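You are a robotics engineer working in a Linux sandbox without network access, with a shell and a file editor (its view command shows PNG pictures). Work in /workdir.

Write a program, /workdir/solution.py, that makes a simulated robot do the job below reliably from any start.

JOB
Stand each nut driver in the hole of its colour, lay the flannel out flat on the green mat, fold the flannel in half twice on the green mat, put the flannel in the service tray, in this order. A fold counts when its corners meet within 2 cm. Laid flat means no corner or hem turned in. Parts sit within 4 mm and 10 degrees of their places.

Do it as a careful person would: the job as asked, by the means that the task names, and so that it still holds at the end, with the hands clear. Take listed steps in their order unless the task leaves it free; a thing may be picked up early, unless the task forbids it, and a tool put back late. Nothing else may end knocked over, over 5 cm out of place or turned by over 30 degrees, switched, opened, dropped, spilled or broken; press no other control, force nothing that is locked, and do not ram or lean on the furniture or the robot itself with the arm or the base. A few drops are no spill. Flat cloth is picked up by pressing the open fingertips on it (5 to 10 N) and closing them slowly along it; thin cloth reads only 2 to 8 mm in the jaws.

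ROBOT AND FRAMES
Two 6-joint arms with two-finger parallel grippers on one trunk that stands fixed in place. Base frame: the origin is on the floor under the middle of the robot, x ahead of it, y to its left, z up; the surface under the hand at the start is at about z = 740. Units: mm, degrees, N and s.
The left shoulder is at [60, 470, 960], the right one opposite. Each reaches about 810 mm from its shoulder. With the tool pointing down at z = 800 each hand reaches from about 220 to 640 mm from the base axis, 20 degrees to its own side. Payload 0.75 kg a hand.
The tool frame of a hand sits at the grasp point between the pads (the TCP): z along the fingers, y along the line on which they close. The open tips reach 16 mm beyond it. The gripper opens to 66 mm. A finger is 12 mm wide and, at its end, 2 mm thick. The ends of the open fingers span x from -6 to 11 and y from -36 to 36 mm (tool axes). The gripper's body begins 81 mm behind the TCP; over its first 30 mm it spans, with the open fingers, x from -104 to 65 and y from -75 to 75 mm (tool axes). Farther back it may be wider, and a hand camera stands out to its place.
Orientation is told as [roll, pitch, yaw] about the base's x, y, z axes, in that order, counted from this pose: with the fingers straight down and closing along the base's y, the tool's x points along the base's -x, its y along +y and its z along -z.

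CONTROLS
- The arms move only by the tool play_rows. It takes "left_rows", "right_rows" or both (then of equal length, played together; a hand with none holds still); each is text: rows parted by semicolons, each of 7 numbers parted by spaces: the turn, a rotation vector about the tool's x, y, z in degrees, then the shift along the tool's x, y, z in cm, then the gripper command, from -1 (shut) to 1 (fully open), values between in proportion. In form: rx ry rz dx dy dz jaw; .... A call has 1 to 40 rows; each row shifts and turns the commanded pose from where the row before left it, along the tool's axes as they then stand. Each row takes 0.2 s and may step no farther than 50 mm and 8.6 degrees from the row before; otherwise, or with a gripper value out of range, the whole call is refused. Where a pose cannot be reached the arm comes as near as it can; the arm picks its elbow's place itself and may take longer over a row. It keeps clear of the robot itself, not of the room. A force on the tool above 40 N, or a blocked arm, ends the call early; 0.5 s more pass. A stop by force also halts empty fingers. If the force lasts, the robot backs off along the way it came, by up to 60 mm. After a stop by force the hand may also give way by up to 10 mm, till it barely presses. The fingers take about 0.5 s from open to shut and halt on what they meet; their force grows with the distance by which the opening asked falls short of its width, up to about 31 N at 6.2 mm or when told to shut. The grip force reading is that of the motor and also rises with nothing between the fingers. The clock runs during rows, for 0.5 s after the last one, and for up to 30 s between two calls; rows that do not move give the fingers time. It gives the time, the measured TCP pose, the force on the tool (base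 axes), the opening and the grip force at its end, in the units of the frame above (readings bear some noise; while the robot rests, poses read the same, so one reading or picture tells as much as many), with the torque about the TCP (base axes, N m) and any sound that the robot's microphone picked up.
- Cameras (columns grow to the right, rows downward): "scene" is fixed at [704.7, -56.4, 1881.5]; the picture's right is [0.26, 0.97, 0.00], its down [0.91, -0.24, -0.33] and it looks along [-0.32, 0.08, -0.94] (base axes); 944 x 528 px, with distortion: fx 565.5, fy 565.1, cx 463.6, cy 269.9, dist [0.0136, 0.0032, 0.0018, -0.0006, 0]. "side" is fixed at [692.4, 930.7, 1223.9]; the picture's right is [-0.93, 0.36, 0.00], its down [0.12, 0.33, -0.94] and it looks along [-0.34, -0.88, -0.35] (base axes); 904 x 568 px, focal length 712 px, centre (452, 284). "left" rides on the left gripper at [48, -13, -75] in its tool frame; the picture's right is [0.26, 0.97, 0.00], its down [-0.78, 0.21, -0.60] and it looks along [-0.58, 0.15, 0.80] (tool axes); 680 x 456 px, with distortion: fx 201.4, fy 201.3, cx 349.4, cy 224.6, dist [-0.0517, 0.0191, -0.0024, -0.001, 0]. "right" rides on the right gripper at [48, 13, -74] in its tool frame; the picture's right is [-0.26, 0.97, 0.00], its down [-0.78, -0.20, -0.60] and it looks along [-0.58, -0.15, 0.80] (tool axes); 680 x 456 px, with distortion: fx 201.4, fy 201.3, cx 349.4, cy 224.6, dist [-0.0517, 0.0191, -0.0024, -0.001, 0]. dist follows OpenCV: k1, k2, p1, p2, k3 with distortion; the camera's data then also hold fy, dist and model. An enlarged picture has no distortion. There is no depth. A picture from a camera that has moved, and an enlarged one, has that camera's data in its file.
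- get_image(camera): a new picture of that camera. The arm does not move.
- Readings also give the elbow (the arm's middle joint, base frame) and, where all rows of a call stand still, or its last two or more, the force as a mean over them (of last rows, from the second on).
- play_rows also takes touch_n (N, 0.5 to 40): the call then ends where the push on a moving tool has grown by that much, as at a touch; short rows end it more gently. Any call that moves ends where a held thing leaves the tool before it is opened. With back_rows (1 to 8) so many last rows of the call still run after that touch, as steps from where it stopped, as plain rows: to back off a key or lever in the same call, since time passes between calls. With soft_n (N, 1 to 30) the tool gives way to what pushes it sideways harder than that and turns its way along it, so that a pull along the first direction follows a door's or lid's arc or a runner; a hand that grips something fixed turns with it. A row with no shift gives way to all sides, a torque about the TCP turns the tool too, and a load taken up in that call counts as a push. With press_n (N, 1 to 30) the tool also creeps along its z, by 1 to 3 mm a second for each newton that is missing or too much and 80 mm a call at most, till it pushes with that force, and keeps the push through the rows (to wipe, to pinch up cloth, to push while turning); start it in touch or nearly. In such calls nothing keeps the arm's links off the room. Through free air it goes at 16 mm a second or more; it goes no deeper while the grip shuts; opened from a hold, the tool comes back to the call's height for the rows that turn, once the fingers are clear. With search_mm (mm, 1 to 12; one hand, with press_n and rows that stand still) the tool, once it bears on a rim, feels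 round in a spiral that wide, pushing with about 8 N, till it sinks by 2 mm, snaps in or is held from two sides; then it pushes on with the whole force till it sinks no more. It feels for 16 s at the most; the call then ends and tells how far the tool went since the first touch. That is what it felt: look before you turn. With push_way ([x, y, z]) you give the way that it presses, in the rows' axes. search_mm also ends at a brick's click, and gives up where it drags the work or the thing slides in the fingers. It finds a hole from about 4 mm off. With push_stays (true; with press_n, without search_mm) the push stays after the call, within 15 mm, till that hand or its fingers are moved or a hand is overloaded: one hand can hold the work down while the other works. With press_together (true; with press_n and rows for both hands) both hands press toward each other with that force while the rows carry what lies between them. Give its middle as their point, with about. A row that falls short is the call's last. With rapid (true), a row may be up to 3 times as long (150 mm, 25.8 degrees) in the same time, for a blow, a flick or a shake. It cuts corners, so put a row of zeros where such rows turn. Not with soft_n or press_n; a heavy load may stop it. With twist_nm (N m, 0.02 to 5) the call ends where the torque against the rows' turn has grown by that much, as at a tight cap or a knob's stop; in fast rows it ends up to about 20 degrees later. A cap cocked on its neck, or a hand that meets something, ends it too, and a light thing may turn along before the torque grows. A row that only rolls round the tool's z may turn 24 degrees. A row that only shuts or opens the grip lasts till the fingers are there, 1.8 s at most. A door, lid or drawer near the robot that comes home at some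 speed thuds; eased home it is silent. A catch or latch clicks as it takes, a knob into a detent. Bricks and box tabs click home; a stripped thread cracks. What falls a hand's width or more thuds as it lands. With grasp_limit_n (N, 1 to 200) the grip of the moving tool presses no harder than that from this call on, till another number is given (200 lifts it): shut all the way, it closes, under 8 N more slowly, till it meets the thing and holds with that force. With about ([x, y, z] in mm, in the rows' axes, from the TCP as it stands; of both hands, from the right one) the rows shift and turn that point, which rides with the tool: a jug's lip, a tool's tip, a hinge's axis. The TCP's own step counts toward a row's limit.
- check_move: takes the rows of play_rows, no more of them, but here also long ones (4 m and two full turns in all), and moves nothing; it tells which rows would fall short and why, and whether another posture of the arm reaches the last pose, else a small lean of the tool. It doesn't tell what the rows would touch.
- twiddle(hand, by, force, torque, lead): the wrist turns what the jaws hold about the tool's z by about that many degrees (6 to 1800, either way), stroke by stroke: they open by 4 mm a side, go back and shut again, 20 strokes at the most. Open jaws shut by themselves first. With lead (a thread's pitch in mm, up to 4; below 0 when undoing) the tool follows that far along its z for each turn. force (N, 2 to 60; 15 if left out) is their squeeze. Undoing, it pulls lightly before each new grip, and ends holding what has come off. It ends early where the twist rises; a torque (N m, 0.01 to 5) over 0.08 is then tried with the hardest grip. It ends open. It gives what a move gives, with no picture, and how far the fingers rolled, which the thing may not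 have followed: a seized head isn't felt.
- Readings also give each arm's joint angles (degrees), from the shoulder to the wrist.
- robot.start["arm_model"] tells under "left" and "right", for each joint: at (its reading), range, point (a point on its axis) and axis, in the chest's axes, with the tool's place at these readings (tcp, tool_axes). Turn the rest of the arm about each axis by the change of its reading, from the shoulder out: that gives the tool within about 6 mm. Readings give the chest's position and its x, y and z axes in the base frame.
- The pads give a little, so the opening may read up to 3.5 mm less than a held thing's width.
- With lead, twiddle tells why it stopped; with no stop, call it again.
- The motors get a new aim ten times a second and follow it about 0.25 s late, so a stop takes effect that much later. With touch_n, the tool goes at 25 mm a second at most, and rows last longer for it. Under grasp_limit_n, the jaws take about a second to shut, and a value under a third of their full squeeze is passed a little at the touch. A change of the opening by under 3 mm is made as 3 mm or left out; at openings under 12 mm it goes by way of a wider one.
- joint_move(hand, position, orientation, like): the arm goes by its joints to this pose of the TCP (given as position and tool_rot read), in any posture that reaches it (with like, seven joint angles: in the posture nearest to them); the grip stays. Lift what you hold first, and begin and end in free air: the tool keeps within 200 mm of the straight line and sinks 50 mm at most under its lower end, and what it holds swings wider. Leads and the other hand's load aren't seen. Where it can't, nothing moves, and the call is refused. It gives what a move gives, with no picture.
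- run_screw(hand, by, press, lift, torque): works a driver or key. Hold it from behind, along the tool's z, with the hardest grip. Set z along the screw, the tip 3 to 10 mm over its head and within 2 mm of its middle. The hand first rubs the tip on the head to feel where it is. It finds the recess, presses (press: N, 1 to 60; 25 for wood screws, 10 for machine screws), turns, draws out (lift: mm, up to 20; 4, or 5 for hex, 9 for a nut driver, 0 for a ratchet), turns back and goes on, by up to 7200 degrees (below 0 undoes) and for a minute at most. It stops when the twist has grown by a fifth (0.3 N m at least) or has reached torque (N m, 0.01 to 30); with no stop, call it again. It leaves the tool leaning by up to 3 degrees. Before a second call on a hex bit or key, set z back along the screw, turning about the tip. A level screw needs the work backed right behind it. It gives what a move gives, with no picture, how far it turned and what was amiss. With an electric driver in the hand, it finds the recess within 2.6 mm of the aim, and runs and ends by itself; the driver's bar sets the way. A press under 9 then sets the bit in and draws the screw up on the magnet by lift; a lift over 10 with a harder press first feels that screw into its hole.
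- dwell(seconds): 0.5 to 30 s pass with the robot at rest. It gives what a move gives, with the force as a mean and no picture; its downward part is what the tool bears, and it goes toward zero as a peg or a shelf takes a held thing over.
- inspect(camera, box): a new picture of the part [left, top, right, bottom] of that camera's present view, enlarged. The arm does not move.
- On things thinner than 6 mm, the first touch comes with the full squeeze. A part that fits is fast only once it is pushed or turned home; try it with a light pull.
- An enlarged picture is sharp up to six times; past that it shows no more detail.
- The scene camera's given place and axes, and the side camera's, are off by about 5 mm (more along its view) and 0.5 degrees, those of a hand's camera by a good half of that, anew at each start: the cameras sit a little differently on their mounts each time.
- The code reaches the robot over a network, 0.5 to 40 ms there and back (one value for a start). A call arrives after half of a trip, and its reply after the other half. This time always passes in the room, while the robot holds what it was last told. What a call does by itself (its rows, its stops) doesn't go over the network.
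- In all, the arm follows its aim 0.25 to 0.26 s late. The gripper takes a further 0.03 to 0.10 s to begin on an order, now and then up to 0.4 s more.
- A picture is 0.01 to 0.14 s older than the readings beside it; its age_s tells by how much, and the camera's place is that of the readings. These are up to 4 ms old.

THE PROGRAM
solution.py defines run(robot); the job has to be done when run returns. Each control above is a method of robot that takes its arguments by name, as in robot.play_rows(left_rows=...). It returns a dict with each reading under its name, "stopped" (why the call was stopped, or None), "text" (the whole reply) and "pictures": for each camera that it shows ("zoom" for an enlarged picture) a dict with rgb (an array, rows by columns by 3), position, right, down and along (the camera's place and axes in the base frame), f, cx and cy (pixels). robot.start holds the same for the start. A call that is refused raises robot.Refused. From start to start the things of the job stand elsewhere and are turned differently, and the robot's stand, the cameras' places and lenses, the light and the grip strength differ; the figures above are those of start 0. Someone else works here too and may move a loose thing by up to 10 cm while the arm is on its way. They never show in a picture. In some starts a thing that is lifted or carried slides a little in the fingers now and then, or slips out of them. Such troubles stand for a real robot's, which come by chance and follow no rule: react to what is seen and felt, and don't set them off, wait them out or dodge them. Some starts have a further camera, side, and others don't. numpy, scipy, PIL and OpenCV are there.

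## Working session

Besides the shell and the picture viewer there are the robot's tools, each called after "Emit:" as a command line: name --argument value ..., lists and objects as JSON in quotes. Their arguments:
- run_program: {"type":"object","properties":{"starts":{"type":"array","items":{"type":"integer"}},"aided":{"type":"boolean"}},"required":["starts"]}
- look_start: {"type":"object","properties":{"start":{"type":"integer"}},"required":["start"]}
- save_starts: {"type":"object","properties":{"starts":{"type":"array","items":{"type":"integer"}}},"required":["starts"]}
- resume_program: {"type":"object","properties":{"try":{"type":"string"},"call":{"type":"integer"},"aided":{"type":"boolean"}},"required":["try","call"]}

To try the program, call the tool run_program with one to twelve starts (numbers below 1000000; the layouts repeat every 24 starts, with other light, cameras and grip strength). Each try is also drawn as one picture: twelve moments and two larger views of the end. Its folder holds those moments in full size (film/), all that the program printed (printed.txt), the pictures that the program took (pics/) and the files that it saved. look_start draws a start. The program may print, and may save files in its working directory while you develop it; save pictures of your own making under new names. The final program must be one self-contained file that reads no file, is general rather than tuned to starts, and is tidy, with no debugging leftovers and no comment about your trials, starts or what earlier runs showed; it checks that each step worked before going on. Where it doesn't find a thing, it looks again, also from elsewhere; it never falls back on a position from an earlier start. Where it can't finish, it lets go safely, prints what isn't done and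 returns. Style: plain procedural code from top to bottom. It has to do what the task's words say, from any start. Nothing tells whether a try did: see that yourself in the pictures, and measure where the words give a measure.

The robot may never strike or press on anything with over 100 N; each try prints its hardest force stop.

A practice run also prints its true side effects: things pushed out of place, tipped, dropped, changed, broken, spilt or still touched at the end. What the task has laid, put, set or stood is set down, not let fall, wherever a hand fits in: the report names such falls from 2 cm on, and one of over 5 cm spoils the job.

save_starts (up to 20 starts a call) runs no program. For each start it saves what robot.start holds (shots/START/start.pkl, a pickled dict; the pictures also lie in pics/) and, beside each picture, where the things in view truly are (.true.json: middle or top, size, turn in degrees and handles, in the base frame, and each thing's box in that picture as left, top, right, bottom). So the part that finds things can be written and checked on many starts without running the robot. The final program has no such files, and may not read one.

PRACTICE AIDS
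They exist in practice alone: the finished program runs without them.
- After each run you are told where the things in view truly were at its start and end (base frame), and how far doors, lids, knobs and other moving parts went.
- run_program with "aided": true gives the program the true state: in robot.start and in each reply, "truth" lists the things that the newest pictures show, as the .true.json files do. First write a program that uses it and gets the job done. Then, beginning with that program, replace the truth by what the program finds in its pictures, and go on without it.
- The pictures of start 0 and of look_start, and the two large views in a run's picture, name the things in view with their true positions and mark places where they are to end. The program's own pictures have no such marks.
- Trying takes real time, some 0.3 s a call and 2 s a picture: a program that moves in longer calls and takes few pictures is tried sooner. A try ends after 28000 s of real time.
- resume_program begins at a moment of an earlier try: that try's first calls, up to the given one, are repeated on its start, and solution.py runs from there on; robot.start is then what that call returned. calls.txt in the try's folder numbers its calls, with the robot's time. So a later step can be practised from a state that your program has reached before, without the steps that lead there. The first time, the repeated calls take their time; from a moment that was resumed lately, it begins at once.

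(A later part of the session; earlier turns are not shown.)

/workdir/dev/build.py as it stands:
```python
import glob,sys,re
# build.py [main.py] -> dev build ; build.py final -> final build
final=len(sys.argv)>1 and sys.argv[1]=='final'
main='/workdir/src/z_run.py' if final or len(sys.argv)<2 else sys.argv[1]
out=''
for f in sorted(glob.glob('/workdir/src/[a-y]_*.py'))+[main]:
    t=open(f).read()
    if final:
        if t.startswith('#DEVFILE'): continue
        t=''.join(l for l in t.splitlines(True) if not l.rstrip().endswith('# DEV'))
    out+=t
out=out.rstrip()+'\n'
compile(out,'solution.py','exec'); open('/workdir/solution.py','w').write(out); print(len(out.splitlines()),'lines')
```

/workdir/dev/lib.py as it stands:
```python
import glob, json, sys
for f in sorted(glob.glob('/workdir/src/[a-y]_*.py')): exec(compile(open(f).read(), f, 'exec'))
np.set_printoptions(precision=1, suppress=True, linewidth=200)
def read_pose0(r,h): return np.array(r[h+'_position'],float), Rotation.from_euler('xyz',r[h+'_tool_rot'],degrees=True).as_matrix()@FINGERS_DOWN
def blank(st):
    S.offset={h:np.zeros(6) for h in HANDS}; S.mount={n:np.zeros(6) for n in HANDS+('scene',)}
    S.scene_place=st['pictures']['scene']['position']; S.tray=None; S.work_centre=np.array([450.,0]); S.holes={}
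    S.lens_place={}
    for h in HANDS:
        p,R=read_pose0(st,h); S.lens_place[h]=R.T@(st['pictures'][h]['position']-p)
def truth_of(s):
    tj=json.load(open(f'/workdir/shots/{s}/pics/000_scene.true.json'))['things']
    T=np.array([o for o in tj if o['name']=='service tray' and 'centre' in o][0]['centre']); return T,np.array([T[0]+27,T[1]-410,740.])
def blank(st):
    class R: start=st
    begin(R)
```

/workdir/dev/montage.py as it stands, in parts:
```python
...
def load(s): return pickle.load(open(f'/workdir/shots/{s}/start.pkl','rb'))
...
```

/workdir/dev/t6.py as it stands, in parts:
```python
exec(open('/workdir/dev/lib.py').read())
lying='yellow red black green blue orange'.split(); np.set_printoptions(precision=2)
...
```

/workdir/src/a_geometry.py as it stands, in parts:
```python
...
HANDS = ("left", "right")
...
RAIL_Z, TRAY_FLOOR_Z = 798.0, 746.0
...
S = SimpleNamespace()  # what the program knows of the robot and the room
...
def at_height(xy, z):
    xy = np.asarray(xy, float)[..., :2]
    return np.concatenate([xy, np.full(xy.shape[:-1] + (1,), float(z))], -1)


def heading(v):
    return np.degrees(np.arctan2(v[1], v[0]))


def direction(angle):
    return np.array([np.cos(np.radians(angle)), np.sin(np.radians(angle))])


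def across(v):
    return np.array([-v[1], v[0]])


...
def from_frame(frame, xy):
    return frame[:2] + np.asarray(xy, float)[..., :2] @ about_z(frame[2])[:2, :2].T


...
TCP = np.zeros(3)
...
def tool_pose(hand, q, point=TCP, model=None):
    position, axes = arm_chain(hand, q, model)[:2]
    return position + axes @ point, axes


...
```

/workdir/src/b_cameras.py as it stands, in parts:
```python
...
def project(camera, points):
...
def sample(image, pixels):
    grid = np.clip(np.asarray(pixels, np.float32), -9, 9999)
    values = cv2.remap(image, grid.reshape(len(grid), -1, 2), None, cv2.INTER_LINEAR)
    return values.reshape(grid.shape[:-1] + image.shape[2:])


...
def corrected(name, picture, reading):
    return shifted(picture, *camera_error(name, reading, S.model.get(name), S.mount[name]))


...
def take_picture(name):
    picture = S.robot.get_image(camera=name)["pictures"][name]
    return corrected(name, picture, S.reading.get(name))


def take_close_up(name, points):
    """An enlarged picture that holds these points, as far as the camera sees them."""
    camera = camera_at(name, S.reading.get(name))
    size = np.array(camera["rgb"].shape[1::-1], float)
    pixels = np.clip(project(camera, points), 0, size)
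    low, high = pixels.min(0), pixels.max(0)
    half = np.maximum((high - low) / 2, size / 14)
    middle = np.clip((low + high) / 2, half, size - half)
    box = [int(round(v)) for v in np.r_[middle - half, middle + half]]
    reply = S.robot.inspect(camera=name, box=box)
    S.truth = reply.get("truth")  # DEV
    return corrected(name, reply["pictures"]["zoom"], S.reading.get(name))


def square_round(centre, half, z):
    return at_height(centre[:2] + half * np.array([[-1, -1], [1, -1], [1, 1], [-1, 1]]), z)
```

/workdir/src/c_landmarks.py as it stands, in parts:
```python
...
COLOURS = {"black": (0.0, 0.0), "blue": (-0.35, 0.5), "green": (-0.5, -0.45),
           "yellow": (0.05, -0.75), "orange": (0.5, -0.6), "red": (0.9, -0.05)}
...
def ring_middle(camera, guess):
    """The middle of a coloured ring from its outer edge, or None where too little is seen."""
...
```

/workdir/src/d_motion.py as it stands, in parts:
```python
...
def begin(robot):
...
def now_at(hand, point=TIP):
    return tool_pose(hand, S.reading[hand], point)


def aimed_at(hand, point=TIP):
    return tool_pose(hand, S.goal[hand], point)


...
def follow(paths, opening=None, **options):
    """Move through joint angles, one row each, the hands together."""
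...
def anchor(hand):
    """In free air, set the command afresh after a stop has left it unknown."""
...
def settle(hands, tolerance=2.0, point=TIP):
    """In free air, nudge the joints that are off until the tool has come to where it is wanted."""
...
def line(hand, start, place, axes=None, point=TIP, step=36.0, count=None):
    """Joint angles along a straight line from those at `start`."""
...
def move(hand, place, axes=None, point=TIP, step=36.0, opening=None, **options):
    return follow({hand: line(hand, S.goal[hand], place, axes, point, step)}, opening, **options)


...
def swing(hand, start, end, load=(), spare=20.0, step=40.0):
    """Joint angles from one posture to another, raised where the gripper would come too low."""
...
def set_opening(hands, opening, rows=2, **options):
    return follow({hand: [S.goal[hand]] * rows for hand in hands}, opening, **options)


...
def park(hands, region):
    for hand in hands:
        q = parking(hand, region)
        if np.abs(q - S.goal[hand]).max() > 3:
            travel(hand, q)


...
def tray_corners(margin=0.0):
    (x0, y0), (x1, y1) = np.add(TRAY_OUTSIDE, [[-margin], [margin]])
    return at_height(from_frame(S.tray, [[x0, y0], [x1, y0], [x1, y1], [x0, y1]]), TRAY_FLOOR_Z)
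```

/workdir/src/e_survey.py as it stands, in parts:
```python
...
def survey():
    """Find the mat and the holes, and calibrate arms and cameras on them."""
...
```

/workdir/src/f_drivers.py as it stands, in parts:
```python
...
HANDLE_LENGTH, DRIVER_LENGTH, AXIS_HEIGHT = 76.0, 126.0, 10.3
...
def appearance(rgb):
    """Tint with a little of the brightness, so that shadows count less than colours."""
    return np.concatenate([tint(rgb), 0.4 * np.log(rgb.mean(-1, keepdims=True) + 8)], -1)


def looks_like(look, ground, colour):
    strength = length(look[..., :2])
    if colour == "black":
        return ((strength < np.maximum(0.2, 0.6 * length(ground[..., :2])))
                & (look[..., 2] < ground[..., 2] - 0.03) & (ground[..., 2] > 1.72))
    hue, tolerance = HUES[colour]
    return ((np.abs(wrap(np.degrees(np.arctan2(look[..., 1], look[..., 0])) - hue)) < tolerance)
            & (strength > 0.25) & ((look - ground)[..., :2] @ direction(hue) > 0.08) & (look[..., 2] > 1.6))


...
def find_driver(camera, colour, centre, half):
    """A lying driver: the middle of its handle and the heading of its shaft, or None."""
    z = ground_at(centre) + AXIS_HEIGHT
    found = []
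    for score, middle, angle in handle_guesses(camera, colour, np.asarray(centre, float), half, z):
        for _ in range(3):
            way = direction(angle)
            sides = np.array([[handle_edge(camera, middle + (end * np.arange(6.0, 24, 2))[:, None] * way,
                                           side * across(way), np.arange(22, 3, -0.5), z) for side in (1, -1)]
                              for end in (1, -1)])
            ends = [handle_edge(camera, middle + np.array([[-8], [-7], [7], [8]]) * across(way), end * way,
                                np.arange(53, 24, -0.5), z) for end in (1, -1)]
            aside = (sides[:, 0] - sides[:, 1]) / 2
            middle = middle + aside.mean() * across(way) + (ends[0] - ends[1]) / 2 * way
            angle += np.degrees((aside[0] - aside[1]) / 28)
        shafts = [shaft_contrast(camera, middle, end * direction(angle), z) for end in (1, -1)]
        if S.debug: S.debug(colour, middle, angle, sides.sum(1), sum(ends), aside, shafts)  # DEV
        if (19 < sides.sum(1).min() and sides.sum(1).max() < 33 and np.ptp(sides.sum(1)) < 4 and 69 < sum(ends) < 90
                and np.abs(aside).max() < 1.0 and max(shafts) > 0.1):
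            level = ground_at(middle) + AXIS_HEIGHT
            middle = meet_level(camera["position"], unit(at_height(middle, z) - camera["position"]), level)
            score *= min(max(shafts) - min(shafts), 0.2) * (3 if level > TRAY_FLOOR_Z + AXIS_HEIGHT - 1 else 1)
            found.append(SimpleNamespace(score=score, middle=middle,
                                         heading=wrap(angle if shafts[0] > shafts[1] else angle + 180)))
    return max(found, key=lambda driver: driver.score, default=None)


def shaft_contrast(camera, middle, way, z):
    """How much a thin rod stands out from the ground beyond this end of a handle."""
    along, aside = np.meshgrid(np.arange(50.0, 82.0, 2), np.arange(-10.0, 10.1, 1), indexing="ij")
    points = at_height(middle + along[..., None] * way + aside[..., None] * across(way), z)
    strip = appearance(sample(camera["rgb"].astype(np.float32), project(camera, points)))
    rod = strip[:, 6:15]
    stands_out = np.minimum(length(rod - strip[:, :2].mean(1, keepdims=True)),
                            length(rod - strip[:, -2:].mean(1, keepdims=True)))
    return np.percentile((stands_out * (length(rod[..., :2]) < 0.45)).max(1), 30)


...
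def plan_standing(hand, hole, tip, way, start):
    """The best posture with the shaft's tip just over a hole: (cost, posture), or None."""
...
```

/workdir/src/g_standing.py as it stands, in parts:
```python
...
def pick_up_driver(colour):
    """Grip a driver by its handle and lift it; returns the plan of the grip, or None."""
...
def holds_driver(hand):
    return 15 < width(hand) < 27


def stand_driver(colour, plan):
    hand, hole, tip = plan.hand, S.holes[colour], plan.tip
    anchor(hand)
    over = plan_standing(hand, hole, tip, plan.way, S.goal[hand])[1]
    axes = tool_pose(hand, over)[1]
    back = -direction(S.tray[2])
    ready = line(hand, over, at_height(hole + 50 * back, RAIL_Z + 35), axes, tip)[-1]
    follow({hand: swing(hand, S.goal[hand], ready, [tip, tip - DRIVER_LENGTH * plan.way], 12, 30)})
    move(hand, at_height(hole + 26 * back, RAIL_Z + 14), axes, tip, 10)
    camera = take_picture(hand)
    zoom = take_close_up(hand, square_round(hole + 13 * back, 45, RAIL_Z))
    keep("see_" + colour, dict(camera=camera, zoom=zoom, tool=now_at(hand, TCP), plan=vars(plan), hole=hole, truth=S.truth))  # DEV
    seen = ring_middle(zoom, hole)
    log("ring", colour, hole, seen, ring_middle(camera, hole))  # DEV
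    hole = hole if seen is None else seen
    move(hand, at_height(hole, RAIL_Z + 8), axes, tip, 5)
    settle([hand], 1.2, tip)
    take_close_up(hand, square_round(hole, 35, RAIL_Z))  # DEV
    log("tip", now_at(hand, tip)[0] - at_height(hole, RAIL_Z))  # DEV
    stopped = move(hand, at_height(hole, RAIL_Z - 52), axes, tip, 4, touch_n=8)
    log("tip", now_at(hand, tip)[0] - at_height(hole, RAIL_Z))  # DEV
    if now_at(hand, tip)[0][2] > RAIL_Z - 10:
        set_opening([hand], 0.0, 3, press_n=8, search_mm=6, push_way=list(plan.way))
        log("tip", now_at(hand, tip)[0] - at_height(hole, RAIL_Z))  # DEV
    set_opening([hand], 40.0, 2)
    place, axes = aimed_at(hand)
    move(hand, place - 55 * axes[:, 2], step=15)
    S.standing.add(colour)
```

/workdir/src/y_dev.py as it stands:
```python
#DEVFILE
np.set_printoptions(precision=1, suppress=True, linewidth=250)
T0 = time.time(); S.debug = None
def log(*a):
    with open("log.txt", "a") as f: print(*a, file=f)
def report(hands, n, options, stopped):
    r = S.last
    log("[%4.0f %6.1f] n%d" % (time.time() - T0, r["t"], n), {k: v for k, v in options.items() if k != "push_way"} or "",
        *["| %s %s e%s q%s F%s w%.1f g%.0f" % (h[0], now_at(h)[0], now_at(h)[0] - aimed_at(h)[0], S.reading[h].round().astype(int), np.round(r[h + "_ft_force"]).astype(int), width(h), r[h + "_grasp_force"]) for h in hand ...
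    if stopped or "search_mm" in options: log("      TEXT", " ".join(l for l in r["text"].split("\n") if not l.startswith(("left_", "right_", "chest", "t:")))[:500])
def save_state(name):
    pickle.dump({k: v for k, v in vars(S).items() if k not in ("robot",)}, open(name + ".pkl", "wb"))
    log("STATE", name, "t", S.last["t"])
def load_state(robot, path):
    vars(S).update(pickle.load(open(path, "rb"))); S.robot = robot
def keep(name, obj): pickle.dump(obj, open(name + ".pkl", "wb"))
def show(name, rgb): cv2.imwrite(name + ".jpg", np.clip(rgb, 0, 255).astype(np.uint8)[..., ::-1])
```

View /workdir/dev/v.jpg

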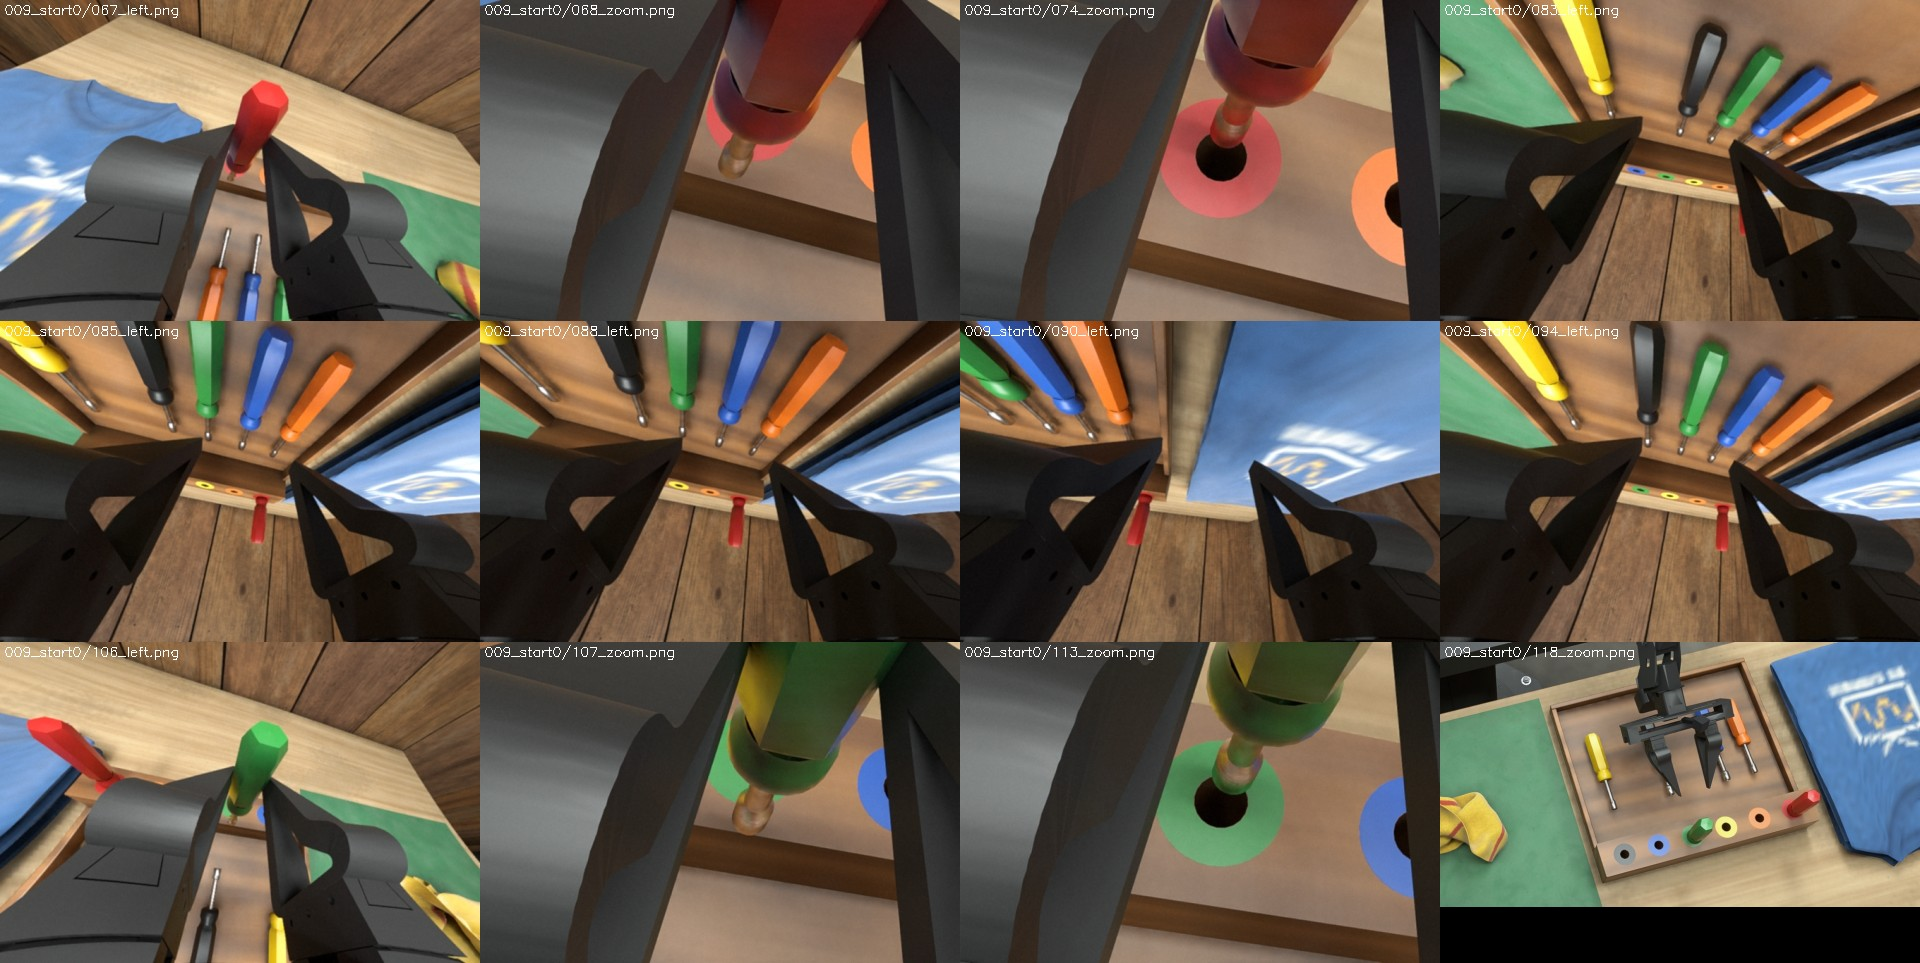

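```bash
cd /workdir && python3 - <<'E'
s=open('src/f_drivers.py').read()
s=s.replace('''        if S.debug: S.debug(colour, middle, angle, sides.sum(1), sum(ends), aside, shafts)  # DEV
''','''        facets, flanks = (appearance(lengthwise(camera, middle, angle, np.arange(-26.0, 18, 2), np.array(lanes), z)).mean((0, 1))
                          for lanes in ([-9.0, -7.5, 7.5, 9.0], [-19.0, 19.0]))
        if S.debug: S.debug(colour, middle, angle, sides.sum(1), sum(ends), aside, shafts, facets, flanks)  # DEV
''')
s=s.replace("and np.abs(aside).max() < 1.0 and max(shafts) > 0.1):","and np.abs(aside).max() < 1.0 and max(shafts) > 0.1 and looks_like(facets, flanks, colour)):")
s=s.replace("shaft_contrast(camera, middle, end * direction(angle), z) for end in (1, -1)]","shaft_contrast(camera, middle, angle + turn, z) for turn in (0, 180)]")
a=s.index('def shaft_contrast'); b=s.index('    rod = strip')
s=s[:a]+'''def lengthwise(camera, middle, angle, along, aside, z):
    """The colours on a grid that lies along a heading."""
    way = direction(angle)
    points = at_height(middle + along[:, None, None] * way + aside[:, None] * across(way), z)
    return sample(camera["rgb"].astype(np.float32), project(camera, points))


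def shaft_contrast(camera, middle, angle, z):
    """How much a thin grey rod stands out from the ground beyond this end of a handle."""
    strip = appearance(lengthwise(camera, middle, angle, np.arange(50.0, 82, 2), np.arange(-10.0, 11), z))
'''+s[b:]
s=s.replace("(ground[..., 2] > 1.72)","(ground[..., 2] > 1.6)")
open('src/f_drivers.py','w').write(s)
s=open('src/b_cameras.py').read()
s=s.replace('''    return corrected(name, picture, S.reading.get(name))
''','''    record(name, corrected(name, picture, S.reading.get(name)))  # DEV
    return corrected(name, picture, S.reading.get(name))
''').replace('''    S.truth = reply.get("truth")  # DEV
''','''    S.truth = reply.get("truth")  # DEV
    record(name + "z", corrected(name, reply["pictures"]["zoom"], S.reading.get(name)))  # DEV
''')
open('src/b_cameras.py','w').write(s)
s=open('src/y_dev.py').read()
s+='''def record(name, camera):
    S.count = getattr(S, "count", 0) + 1
    c = dict(camera); c["rgb"] = cv2.imencode(".jpg", camera["rgb"][..., ::-1], [cv2.IMWRITE_JPEG_QUALITY, 96])[1]
    keep("c%03d_%s" % (S.count, name), dict(camera=c, truth=getattr(S, "truth", None), tray=S.tray, mat=getattr(S, "mat", None), holes=S.holes,
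         tool={h: now_at(h, TCP) for h in HANDS}, held=getattr(S, "held", None), t=S.last["t"]))
    log("   pic c%03d_%s" % (S.count, name))


'''
open('src/y_dev.py','w').write(s)
s=open('dev/lib.py').read()
s+='''
def load_pic(f):
    d=pickle.load(open(f,'rb')); d['camera']['rgb']=np.ascontiguousarray(cv2.imdecode(d['camera']['rgb'],1)[...,::-1])
    S.tray=d['tray']; S.mat=d['mat']; S.holes=d['holes']; return SimpleNamespace(**d)
def montage(ims,cols,w,out='/workdir/dev/v.jpg',labels=None):
    ims=[cv2.resize(np.clip(i,0,255).astype(np.uint8)[...,::-1].copy(),(w,int(i.shape[0]*w/i.shape[1])),interpolation=cv2.INTER_AREA) for i in ims]
    for i,l in zip(ims,labels or []): cv2.putText(i,str(l),(4,14),0,.45,(255,255,255),1)
    h=max(i.shape[0] for i in ims); ims=[np.vstack([i,np.zeros((h-i.shape[0],w,3),np.uint8)]) for i in ims]
    while len(ims)%cols: ims.append(np.zeros((h,w,3),np.uint8))
    cv2.imwrite(out,np.vstack([np.hstack(ims[i:i+cols]) for i in range(0,len(ims),cols)]),[cv2.IMWRITE_JPEG_QUALITY,88])
'''
open('dev/lib.py','w').write(s)
s=open('src/g_standing.py').read()
a=s.index('def stand_driver')
s=s[:a]+'''def stand_driver(colour, plan):
    hand, hole, tip = plan.hand, S.holes[colour], plan.tip
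    S.held = dict(vars(plan), colour=colour)  # DEV
    anchor(hand)
    over = plan_standing(hand, hole, tip, plan.way, S.goal[hand])[1]
    axes = tool_pose(hand, over)[1]
    ready = line(hand, over, at_height(hole - 50 * direction(S.tray[2]), RAIL_Z + 35), axes, tip)[-1]
    follow({hand: swing(hand, S.goal[hand], ready, [tip, tip - DRIVER_LENGTH * plan.way], 12, 30)})
    if not holds_driver(hand):
        return False
    take_close_up(hand, square_round(now_at(hand, tip)[0], 35, RAIL_Z + 40))  # DEV
    move(hand, at_height(hole, RAIL_Z + 14), axes, tip, 10)
    seen = ring_middle(take_close_up(hand, square_round(hole, 35, RAIL_Z)), hole)
    log("ring", colour, hole, None if seen is None else seen - hole)  # DEV
    hole = hole if seen is None else seen
    move(hand, at_height(hole, RAIL_Z + 5), axes, tip, 5)
    settle([hand], 1.5, tip)
    log("tip", now_at(hand, tip)[0] - at_height(hole, RAIL_Z))  # DEV
    move(hand, at_height(hole, RAIL_Z - 47), axes, tip, 5, touch_n=9)
    log("tip", now_at(hand, tip)[0] - at_height(hole, RAIL_Z))  # DEV
    if now_at(hand, tip)[0][2] > RAIL_Z - 10:
        set_opening([hand], 0.0, 3, press_n=8, search_mm=7, push_way=list(plan.way))
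        log("searched tip", now_at(hand, tip)[0] - at_height(hole, RAIL_Z))  # DEV
    if RAIL_Z - 10 > now_at(hand, tip)[0][2] > RAIL_Z - 42:
        move(hand, at_height(now_at(hand, tip)[0], RAIL_Z - 47), None, tip, 5, touch_n=12)
        log("tip", now_at(hand, tip)[0] - at_height(hole, RAIL_Z))  # DEV
    set_opening([hand], 40.0, 2)
    place, axes = aimed_at(hand)
    move(hand, place - 55 * axes[:, 2], step=15)
    take_picture(hand)  # DEV
    S.standing.add(colour)
    return True


'''
open('src/g_standing.py','w').write(s)
E
cat > dev/m2.py <<'E'
def run(robot):
    begin(robot); survey(); save_state("surveyed")
    park(HANDS, tray_corners(60))
    camera = take_close_up("scene", tray_corners(30))
    S.lying = {c: find_driver(camera, c, from_frame(S.tray, [-130, 0]), 190) for c in COLOURS}
    log(S.lying)
    for colour in COLOURS:
      for attempt in range(2):
        plan = pick_up_driver(colour)
        if plan and stand_driver(colour, plan): break
        log("FAILED", colour); set_opening(HANDS,40.)
    park(HANDS, tray_corners(60))
    take_close_up("scene", tray_corners(30))
    log("RESULT", [(o['name'][:3],o['centre'][2],o['tilt']) for o in S.truth if 'driver' in o['name']])
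    save_state("stood")
E
python3 dev/build.py dev/m2.py
```

```text
1134 lines
```

Emit:
run_program --starts '[0,1,2,3,5,7,10,14,18,20]' --aided true

```text
start 0: the program ran to its end; ended at 260 s after 153 calls; force stops 0; side effects: none; picture: runs/010_start0/film.png
truly, at the start (base frame, mm): service tray middle [413.0, 282.0, 769.0], turned -90.0 degrees; red nut driver middle [393.0, 213.0, 756.0], turned -90.0 degrees; orange nut driver middle [393.0, 397.0, 756.0], turned -90.0 degrees; yellow nut driver middle [393.0, 167.0, 756.0], turned -90.0 degrees; green nut driver middle [393.0, 305.0, 756.0], turned -90.0 degrees; blue nut driver middle [394.0, 351.0, 756.0], turned -90.0 degrees; black nut driver middle [393.0, 259.0, 756.0], turned -90.0 degrees; flannel middle [411.0, -124.0, 763.0], its own corners [[483.0, -144.0, 743.0], [396.0, -236.0, 744.0], [305.0, -163.0, 741.0], [476.0, -35.0, 741.0]], 19% lying open; green mat top [440.0, -128.0, 740.0], turned -90.0 degrees; service tray top [392.0, 282.0, 746.0], turned -90.0 degrees
truly, at the end (base frame, mm): service tray middle [413.0, 282.0, 769.0], turned -90.0 degrees; red nut driver middle [352.0, 218.0, 756.0], turned -90.0 degrees; orange nut driver middle [534.0, 362.0, 813.0], turned 89.0 degrees; yellow nut driver middle [535.0, 308.0, 813.0], turned 90.0 degrees; green nut driver middle [535.0, 254.0, 813.0], turned 90.0 degrees; blue nut driver middle [533.0, 203.0, 813.0], turned 98.0 degrees; black nut driver middle [393.0, 259.0, 756.0], turned -90.0 degrees; flannel middle [411.0, -124.0, 763.0], its own corners [[483.0, -144.0, 743.0], [396.0, -236.0, 744.0], [305.0, -163.0, 741.0], [476.0, -35.0, 741.0]], 19% lying open; green mat top [440.0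, -128.0, 740.0], turned -90.0 degrees; service tray top [392.0, 282.0, 746.0], turned -90.0 degrees; folded blue work t-shirt middle [463.0, 621.0, 769.0], turned -89.0 degrees; folded blue work t-shirt middle [480.0, 626.0, 749.0], turned -91.0 degrees

start 1: the program ran to its end; ended at 326 s after 181 calls; force stops 0; side effects: none; picture: runs/010_start1/film.png
truly, at the start (base frame, mm): service tray middle [463.0, 232.0, 769.0], turned -90.0 degrees; red nut driver middle [444.0, 163.0, 756.0], turned -90.0 degrees; orange nut driver middle [443.0, 347.0, 756.0], turned -90.0 degrees; yellow nut driver middle [443.0, 117.0, 756.0], turned -90.0 degrees; green nut driver middle [443.0, 255.0, 756.0], turned -90.0 degrees; blue nut driver middle [444.0, 301.0, 756.0], turned -90.0 degrees; black nut driver middle [443.0, 209.0, 756.0], turned -90.0 degrees; flannel middle [410.0, -200.0, 761.0], its own corners [[486.0, -192.0, 750.0], [431.0, -313.0, 745.0], [331.0, -288.0, 741.0], [440.0, -108.0, 741.0]], 19% lying open; green mat top [490.0, -178.0, 740.0], turned -90.0 degrees; service tray top [442.0, 232.0, 746.0], turned -90.0 degrees
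truly, at the end (base frame, mm): service tray middle [463.0, 232.0, 769.0], turned -90.0 degrees; red nut driver middle [582.0, 363.0, 813.0], turned 91.0 degrees; orange nut driver middle [584.0, 311.0, 813.0], turned 91.0 degrees; yellow nut driver middle [583.0, 258.0, 813.0], turned 90.0 degrees; green nut driver middle [580.0, 210.0, 814.0], turned 112.0 degrees; blue nut driver middle [584.0, 153.0, 813.0], turned 90.0 degrees; black nut driver middle [439.0, 212.0, 756.0], turned -90.0 degrees; flannel middle [410.0, -200.0, 761.0], its own corners [[486.0, -192.0, 750.0], [431.0, -313.0, 745.0], [331.0, -288.0, 741.0], [440.0, -108.0, 741.0]], 19% lying open; green mat top [490.0, -178.0, 740.0], turned -90.0 degrees; service tray top [442.0, 232.0, 746.0], turned -90.0 degrees; folded blue work t-shirt middle [514.0, 571.0, 769.0], turned -89.0 degrees; folded blue work t-shirt middle [531.0, 576.0, 749.0], turned -91.0 degrees

start 2: the program ran to its end; ended at 268 s after 158 calls; force stops 0; side effects: none; picture: runs/010_start2/film.png
truly, at the start (base frame, mm): service tray middle [413.0, 82.0, 769.0], turned -90.0 degrees; red nut driver middle [394.0, 13.0, 756.0], turned -90.0 degrees; orange nut driver middle [393.0, 197.0, 756.0], turned -90.0 degrees; yellow nut driver middle [393.0, -33.0, 756.0], turned -90.0 degrees; green nut driver middle [393.0, 105.0, 756.0], turned -90.0 degrees; blue nut driver middle [394.0, 151.0, 756.0], turned -90.0 degrees; black nut driver middle [393.0, 59.0, 756.0], turned -90.0 degrees; flannel middle [466.0, -285.0, 764.0], its own corners [[543.0, -294.0, 741.0], [452.0, -400.0, 742.0], [355.0, -336.0, 741.0], [515.0, -232.0, 742.0]], 19% lying open; green mat top [440.0, -328.0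, 740.0], turned -90.0 degrees; service tray top [392.0, 82.0, 746.0], turned -90.0 degrees
truly, at the end (base frame, mm): service tray middle [413.0, 82.0, 769.0], turned -90.0 degrees; red nut driver middle [535.0, 211.0, 813.0], turned 89.0 degrees; orange nut driver middle [534.0, 160.0, 813.0], turned 91.0 degrees; yellow nut driver middle [535.0, 109.0, 813.0], turned 92.0 degrees; green nut driver middle [537.0, 55.0, 813.0], turned 90.0 degrees; blue nut driver middle [481.0, -13.0, 786.0], turned -97.0 degrees; black nut driver middle [394.0, 59.0, 756.0], turned -90.0 degrees; flannel middle [466.0, -285.0, 764.0], its own corners [[543.0, -294.0, 741.0], [452.0, -400.0, 742.0], [355.0, -336.0, 741.0], [515.0, -232.0, 742.0]], 19% lying open; green mat top [440.0, -328.0, 740.0], turned -90.0 degrees; service tray top [392.0, 82.0, 746.0], turned -90.0 degrees; folded blue work t-shirt middle [464.0, 421.0, 769.0], turned -89.0 degrees; folded blue work t-shirt middle [481.0, 426.0, 749.0], turned -91.0 degrees

start 3: the program ran to its end; ended at 321 s after 176 calls; force stops 0; side effects: none; picture: runs/010_start3/film.png
truly, at the start (base frame, mm): service tray middle [463.0, 332.0, 769.0], turned -90.0 degrees; red nut driver middle [444.0, 263.0, 756.0], turned -90.0 degrees; orange nut driver middle [443.0, 447.0, 756.0], turned -90.0 degrees; yellow nut driver middle [443.0, 217.0, 756.0], turned -90.0 degrees; green nut driver middle [443.0, 355.0, 756.0], turned -90.0 degrees; blue nut driver middle [444.0, 401.0, 756.0], turned -90.0 degrees; black nut driver middle [443.0, 309.0, 756.0], turned -90.0 degrees; flannel middle [478.0, -79.0, 763.0], its own corners [[552.0, -91.0, 741.0], [474.0, -187.0, 743.0], [370.0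, -134.0, 741.0], [547.0, 18.0, 741.0]], 20% lying open; green mat top [490.0, -78.0, 740.0], turned -90.0 degrees; service tray top [442.0, 332.0, 746.0], turned -90.0 degrees
truly, at the end (base frame, mm): service tray middle [463.0, 332.0, 769.0], turned -90.0 degrees; red nut driver middle [582.0, 461.0, 813.0], turned 85.0 degrees; orange nut driver middle [472.0, 437.0, 768.0], turned -142.0 degrees; yellow nut driver middle [618.0, 427.0, 808.0], turned -105.0 degrees; green nut driver middle [531.0, 325.0, 782.0], turned 75.0 degrees; blue nut driver middle [431.0, 431.0, 756.0], turned -63.0 degrees; black nut driver middle [446.0, 308.0, 756.0], turned -92.0 degrees; flannel middle [478.0, -79.0, 763.0], its own corners [[552.0, -91.0, 741.0], [474.0, -187.0, 743.0], [370.0, -134.0, 741.0], [547.0, 18.0, 741.0]], 20% lying open; green mat top [490.0, -78.0, 740.0], turned -90.0 degrees; service tray top [442.0, 332.0, 746.0], turned -90.0 degrees; folded blue work t-shirt middle [514.0, 671.0, 769.0], turned -89.0 degrees; folded blue work t-shirt middle [531.0, 676.0, 749.0], turned -91.0 degrees

start 5: the program ran to its end; ended at 339 s after 183 calls; force stops 0; side effects: none; picture: runs/010_start5/film.png
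truly, at the start (base frame, mm): service tray middle [513.0, 232.0, 769.0], turned -90.0 degrees; red nut driver middle [494.0, 163.0, 756.0], turned -90.0 degrees; orange nut driver middle [493.0, 347.0, 756.0], turned -90.0 degrees; yellow nut driver middle [493.0, 117.0, 756.0], turned -90.0 degrees; green nut driver middle [493.0, 255.0, 756.0], turned -90.0 degrees; blue nut driver middle [494.0, 301.0, 756.0], turned -90.0 degrees; black nut driver middle [493.0, 209.0, 756.0], turned -90.0 degrees; flannel middle [542.0, -197.0, 764.0], its own corners [[618.0, -202.0, 741.0], [539.0, -300.0, 741.0], [455.0, -277.0, 743.0], [613.0, -91.0, 741.0]], 19% lying open; green mat top [540.0, -178.0, 740.0], turned -90.0 degrees; service tray top [492.0, 232.0, 746.0], turned -90.0 degrees
truly, at the end (base frame, mm): service tray middle [513.0, 232.0, 769.0], turned -90.0 degrees; red nut driver middle [636.0, 362.0, 813.0], turned 91.0 degrees; orange nut driver middle [635.0, 309.0, 813.0], turned 91.0 degrees; yellow nut driver middle [534.0, 266.0, 756.0], turned 105.0 degrees; green nut driver middle [635.0, 208.0, 813.0], turned 89.0 degrees; blue nut driver middle [570.0, 153.0, 756.0], turned -161.0 degrees; black nut driver middle [496.0, 215.0, 756.0], turned -77.0 degrees; flannel middle [542.0, -197.0, 764.0], its own corners [[618.0, -202.0, 741.0], [539.0, -300.0, 741.0], [455.0, -277.0, 743.0], [613.0, -91.0, 741.0]], 19% lying open; green mat top [540.0, -178.0, 740.0], turned -90.0 degrees; service tray top [492.0, 232.0, 746.0], turned -90.0 degrees; folded blue work t-shirt middle [564.0, 571.0, 769.0], turned -89.0 degrees; folded blue work t-shirt middle [581.0, 576.0, 749.0], turned -91.0 degrees

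start 7: the program ran to its end; ended at 285 s after 171 calls; force stops 0; side effects: none; picture: runs/010_start7/film.png
truly, at the start (base frame, mm): service tray middle [563.0, 232.0, 769.0], turned -90.0 degrees; red nut driver middle [544.0, 163.0, 756.0], turned -90.0 degrees; orange nut driver middle [543.0, 347.0, 756.0], turned -90.0 degrees; yellow nut driver middle [543.0, 117.0, 756.0], turned -90.0 degrees; green nut driver middle [543.0, 255.0, 756.0], turned -90.0 degrees; blue nut driver middle [544.0, 301.0, 756.0], turned -90.0 degrees; black nut driver middle [543.0, 209.0, 756.0], turned -90.0 degrees; flannel middle [482.0, -147.0, 761.0], its own corners [[569.0, -154.0, 754.0], [513.0, -261.0, 742.0], [412.0, -246.0, 741.0], [516.0, -48.0, 741.0]], 21% lying open; green mat top [590.0, -178.0, 740.0], turned -90.0 degrees; service tray top [542.0, 232.0, 746.0], turned -90.0 degrees
truly, at the end (base frame, mm): service tray middle [563.0, 232.0, 769.0], turned -90.0 degrees; red nut driver middle [685.0, 362.0, 813.0], turned 91.0 degrees; orange nut driver middle [685.0, 310.0, 813.0], turned 91.0 degrees; yellow nut driver middle [684.0, 258.0, 813.0], turned 90.0 degrees; green nut driver middle [624.0, 208.0, 782.0], turned -89.0 degrees; blue nut driver middle [590.0, 150.0, 756.0], turned -78.0 degrees; black nut driver middle [541.0, 224.0, 756.0], turned -80.0 degrees; flannel middle [482.0, -147.0, 761.0], its own corners [[569.0, -154.0, 754.0], [513.0, -261.0, 742.0], [412.0, -246.0, 741.0], [516.0, -48.0, 741.0]], 21% lying open; green mat top [590.0, -178.0, 740.0], turned -90.0 degrees; service tray top [542.0, 232.0, 746.0], turned -90.0 degrees; folded blue work t-shirt middle [614.0, 571.0, 769.0], turned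 -89.0 degrees

start 10: the program ran to its end; ended at 299 s after 175 calls; force stops 0; side effects: none; picture: runs/010_start10/film.png
truly, at the start (base frame, mm): service tray middle [463.0, 32.0, 769.0], turned -90.0 degrees; red nut driver middle [444.0, -37.0, 756.0], turned -90.0 degrees; orange nut driver middle [443.0, 147.0, 756.0], turned -90.0 degrees; yellow nut driver middle [443.0, -83.0, 756.0], turned -90.0 degrees; green nut driver middle [443.0, 55.0, 756.0], turned -90.0 degrees; blue nut driver middle [444.0, 101.0, 756.0], turned -90.0 degrees; black nut driver middle [443.0, 9.0, 756.0], turned -90.0 degrees; flannel middle [393.0, -332.0, 762.0], its own corners [[470.0, -333.0, 747.0], [412.0, -445.0, 743.0], [319.0, -423.0, 741.0], [443.0, -247.0, 754.0]], 19% lying open; green mat top [490.0, -378.0, 740.0], turned -90.0 degrees; service tray top [442.0, 32.0, 746.0], turned -90.0 degrees; folded blue work t-shirt middle [514.0, 371.0, 769.0], turned -89.0 degrees; folded blue work t-shirt middle [531.0, 376.0, 749.0], turned -91.0 degrees
truly, at the end (base frame, mm): service tray middle [463.0, 32.0, 769.0], turned -90.0 degrees; red nut driver middle [585.0, 160.0, 813.0], turned 90.0 degrees; orange nut driver middle [586.0, 108.0, 813.0], turned 88.0 degrees; yellow nut driver middle [584.0, 56.0, 813.0], turned 118.0 degrees; green nut driver middle [498.0, 24.0, 756.0], turned 59.0 degrees; blue nut driver middle [582.0, -48.0, 813.0], turned 57.0 degrees; black nut driver middle [418.0, 26.0, 756.0], turned -100.0 degrees; flannel middle [393.0, -332.0, 762.0], its own corners [[470.0, -333.0, 747.0], [412.0, -445.0, 743.0], [319.0, -423.0, 741.0], [443.0, -247.0, 754.0]], 19% lying open; green mat top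 [490.0, -378.0, 740.0], turned -90.0 degrees; service tray top [442.0, 32.0, 746.0], turned -90.0 degrees; folded blue work t-shirt middle [514.0, 371.0, 769.0], turned -89.0 degrees; folded blue work t-shirt middle [531.0, 376.0, 749.0], turned -91.0 degrees

start 14: the program crashed; ended at 83 s after 49 calls; force stops 0; side effects: none; picture: runs/010_start14/film.png
truly, at the start (base frame, mm): service tray middle [363.0, 432.0, 769.0], turned -90.0 degrees; red nut driver middle [344.0, 363.0, 756.0], turned -90.0 degrees; orange nut driver middle [343.0, 547.0, 756.0], turned -90.0 degrees; yellow nut driver middle [343.0, 317.0, 756.0], turned -90.0 degrees; green nut driver middle [343.0, 455.0, 756.0], turned -90.0 degrees; blue nut driver middle [344.0, 501.0, 756.0], turned -90.0 degrees; black nut driver middle [343.0, 409.0, 756.0], turned -90.0 degrees; flannel middle [311.0, 74.0, 761.0], its own corners [[391.0, 57.0, 741.0], [316.0, -38.0, 742.0], [217.0, -1.0, 741.0], [365.0, 175.0, 741.0]], 20% lying open; green mat top [390.0, 22.0, 740.0], turned -90.0 degrees; service tray top [342.0, 432.0, 746.0], turned -90.0 degrees
truly, at the end (base frame, mm): service tray middle [363.0, 432.0, 769.0], turned -90.0 degrees; red nut driver middle [344.0, 363.0, 756.0], turned -90.0 degrees; orange nut driver middle [343.0, 547.0, 756.0], turned -90.0 degrees; yellow nut driver middle [343.0, 317.0, 756.0], turned -90.0 degrees; green nut driver middle [343.0, 455.0, 756.0], turned -90.0 degrees; blue nut driver middle [344.0, 501.0, 756.0], turned -90.0 degrees; black nut driver middle [343.0, 409.0, 756.0], turned -90.0 degrees; flannel middle [311.0, 74.0, 761.0], its own corners [[391.0, 57.0, 741.0], [316.0, -38.0, 742.0],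 [217.0, -1.0, 741.0], [365.0, 175.0, 741.0]], 20% lying open; green mat top [390.0, 22.0, 740.0], turned -90.0 degrees; service tray top [342.0, 432.0, 746.0], turned -90.0 degrees; folded blue work t-shirt middle [414.0, 771.0, 769.0], turned -89.0 degrees; folded blue work t-shirt middle [431.0, 776.0, 749.0], turned -91.0 degrees
Traceback (most recent call last):
  File "solution.py", line 1128, in run
    plan = pick_up_driver(colour)
  File "solution.py", line 1029, in pick_up_driver
    travel(hand, above, FULLY_OPEN, 835)
    ~~~~~~^^^^^^^^^^^^^^^^^^^^^^^^^^^^^^
  File "solution.py", line 745, in travel
    raise Trouble("the %s arm was stopped on its way: %s" % (hand, stopped))
<run_path>.Trouble: the left arm was stopped on its way: fell short

start 18: the program ran to its end; ended at 302 s after 168 calls; force stops 0; side effects: none; picture: runs/010_start18/film.png
truly, at the start (base frame, mm): service tray middle [463.0, 132.0, 769.0], turned -90.0 degrees; red nut driver middle [444.0, 63.0, 756.0], turned -90.0 degrees; orange nut driver middle [443.0, 247.0, 756.0], turned -90.0 degrees; yellow nut driver middle [443.0, 17.0, 756.0], turned -90.0 degrees; green nut driver middle [443.0, 155.0, 756.0], turned -90.0 degrees; blue nut driver middle [444.0, 201.0, 756.0], turned -90.0 degrees; black nut driver middle [443.0, 109.0, 756.0], turned -90.0 degrees; flannel middle [480.0, -239.0, 760.0], its own corners [[552.0, -243.0, 749.0], [490.0, -348.0, 742.0], [416.0, -321.0, 741.0], [529.0, -154.0, 741.0]], 18% lying open; green mat top [490.0, -278.0, 740.0], turned -90.0 degrees; service tray top [442.0, 132.0, 746.0], turned -90.0 degrees
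truly, at the end (base frame, mm): service tray middle [463.0, 132.0, 769.0], turned -90.0 degrees; red nut driver middle [585.0, 261.0, 813.0], turned 90.0 degrees; orange nut driver middle [582.0, 4.0, 813.0], turned 68.0 degrees; yellow nut driver middle [586.0, 210.0, 813.0], turned 90.0 degrees; green nut driver middle [507.0, 65.0, 756.0], turned 46.0 degrees; blue nut driver middle [512.0, 14.0, 780.0], turned 61.0 degrees; black nut driver middle [448.0, 122.0, 756.0], turned -64.0 degrees; flannel middle [480.0, -239.0, 760.0], its own corners [[552.0, -243.0, 749.0], [490.0, -348.0, 742.0], [416.0, -321.0, 741.0], [529.0, -154.0, 741.0]], 18% lying open; green mat top [490.0, -278.0, 740.0], turned -90.0 degrees; service tray top [442.0, 132.0, 746.0], turned -90.0 degrees; folded blue work t-shirt middle [514.0, 471.0, 769.0], turned -89.0 degrees; folded blue work t-shirt middle [531.0, 476.0, 749.0], turned -91.0 degrees

start 20: the program ran to its end; ended at 266 s after 163 calls; force stops 0; side effects: none; picture: runs/010_start20/film.png
truly, at the start (base frame, mm): service tray middle [413.0, 132.0, 769.0], turned -90.0 degrees; red nut driver middle [394.0, 63.0, 756.0], turned -90.0 degrees; orange nut driver middle [393.0, 247.0, 756.0], turned -90.0 degrees; yellow nut driver middle [393.0, 17.0, 756.0], turned -90.0 degrees; green nut driver middle [393.0, 155.0, 756.0], turned -90.0 degrees; blue nut driver middle [394.0, 201.0, 756.0], turned -90.0 degrees; black nut driver middle [393.0, 109.0, 756.0], turned -90.0 degrees; flannel middle [436.0, -191.0, 760.0], its own corners [[512.0, -189.0, 749.0], [458.0, -301.0, 748.0], [345.0, -271.0, 741.0], [474.0, -127.0, 742.0]], 18% lying open; green mat top [440.0, -278.0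, 740.0], turned -90.0 degrees; service tray top [392.0, 132.0, 746.0], turned -90.0 degrees
truly, at the end (base frame, mm): service tray middle [413.0, 132.0, 769.0], turned -90.0 degrees; red nut driver middle [532.0, 260.0, 813.0], turned 90.0 degrees; orange nut driver middle [536.0, 209.0, 813.0], turned 90.0 degrees; yellow nut driver middle [536.0, 156.0, 813.0], turned 90.0 degrees; green nut driver middle [598.0, 109.0, 750.0], turned 152.0 degrees; blue nut driver middle [533.0, 54.0, 813.0], turned 85.0 degrees; black nut driver middle [394.0, 109.0, 756.0], turned -90.0 degrees; flannel middle [436.0, -191.0, 760.0], its own corners [[512.0, -189.0, 749.0], [458.0, -301.0, 748.0], [345.0, -271.0, 741.0], [474.0, -127.0, 742.0]], 18% lying open; green mat top [440.0, -278.0, 740.0], turned -90.0 degrees; service tray top [392.0, 131.0, 746.0], turned -90.0 degrees; folded blue work t-shirt middle [464.0, 471.0, 769.0], turned -89.0 degrees; folded blue work t-shirt middle [481.0, 476.0, 749.0], turned -91.0 degrees
```

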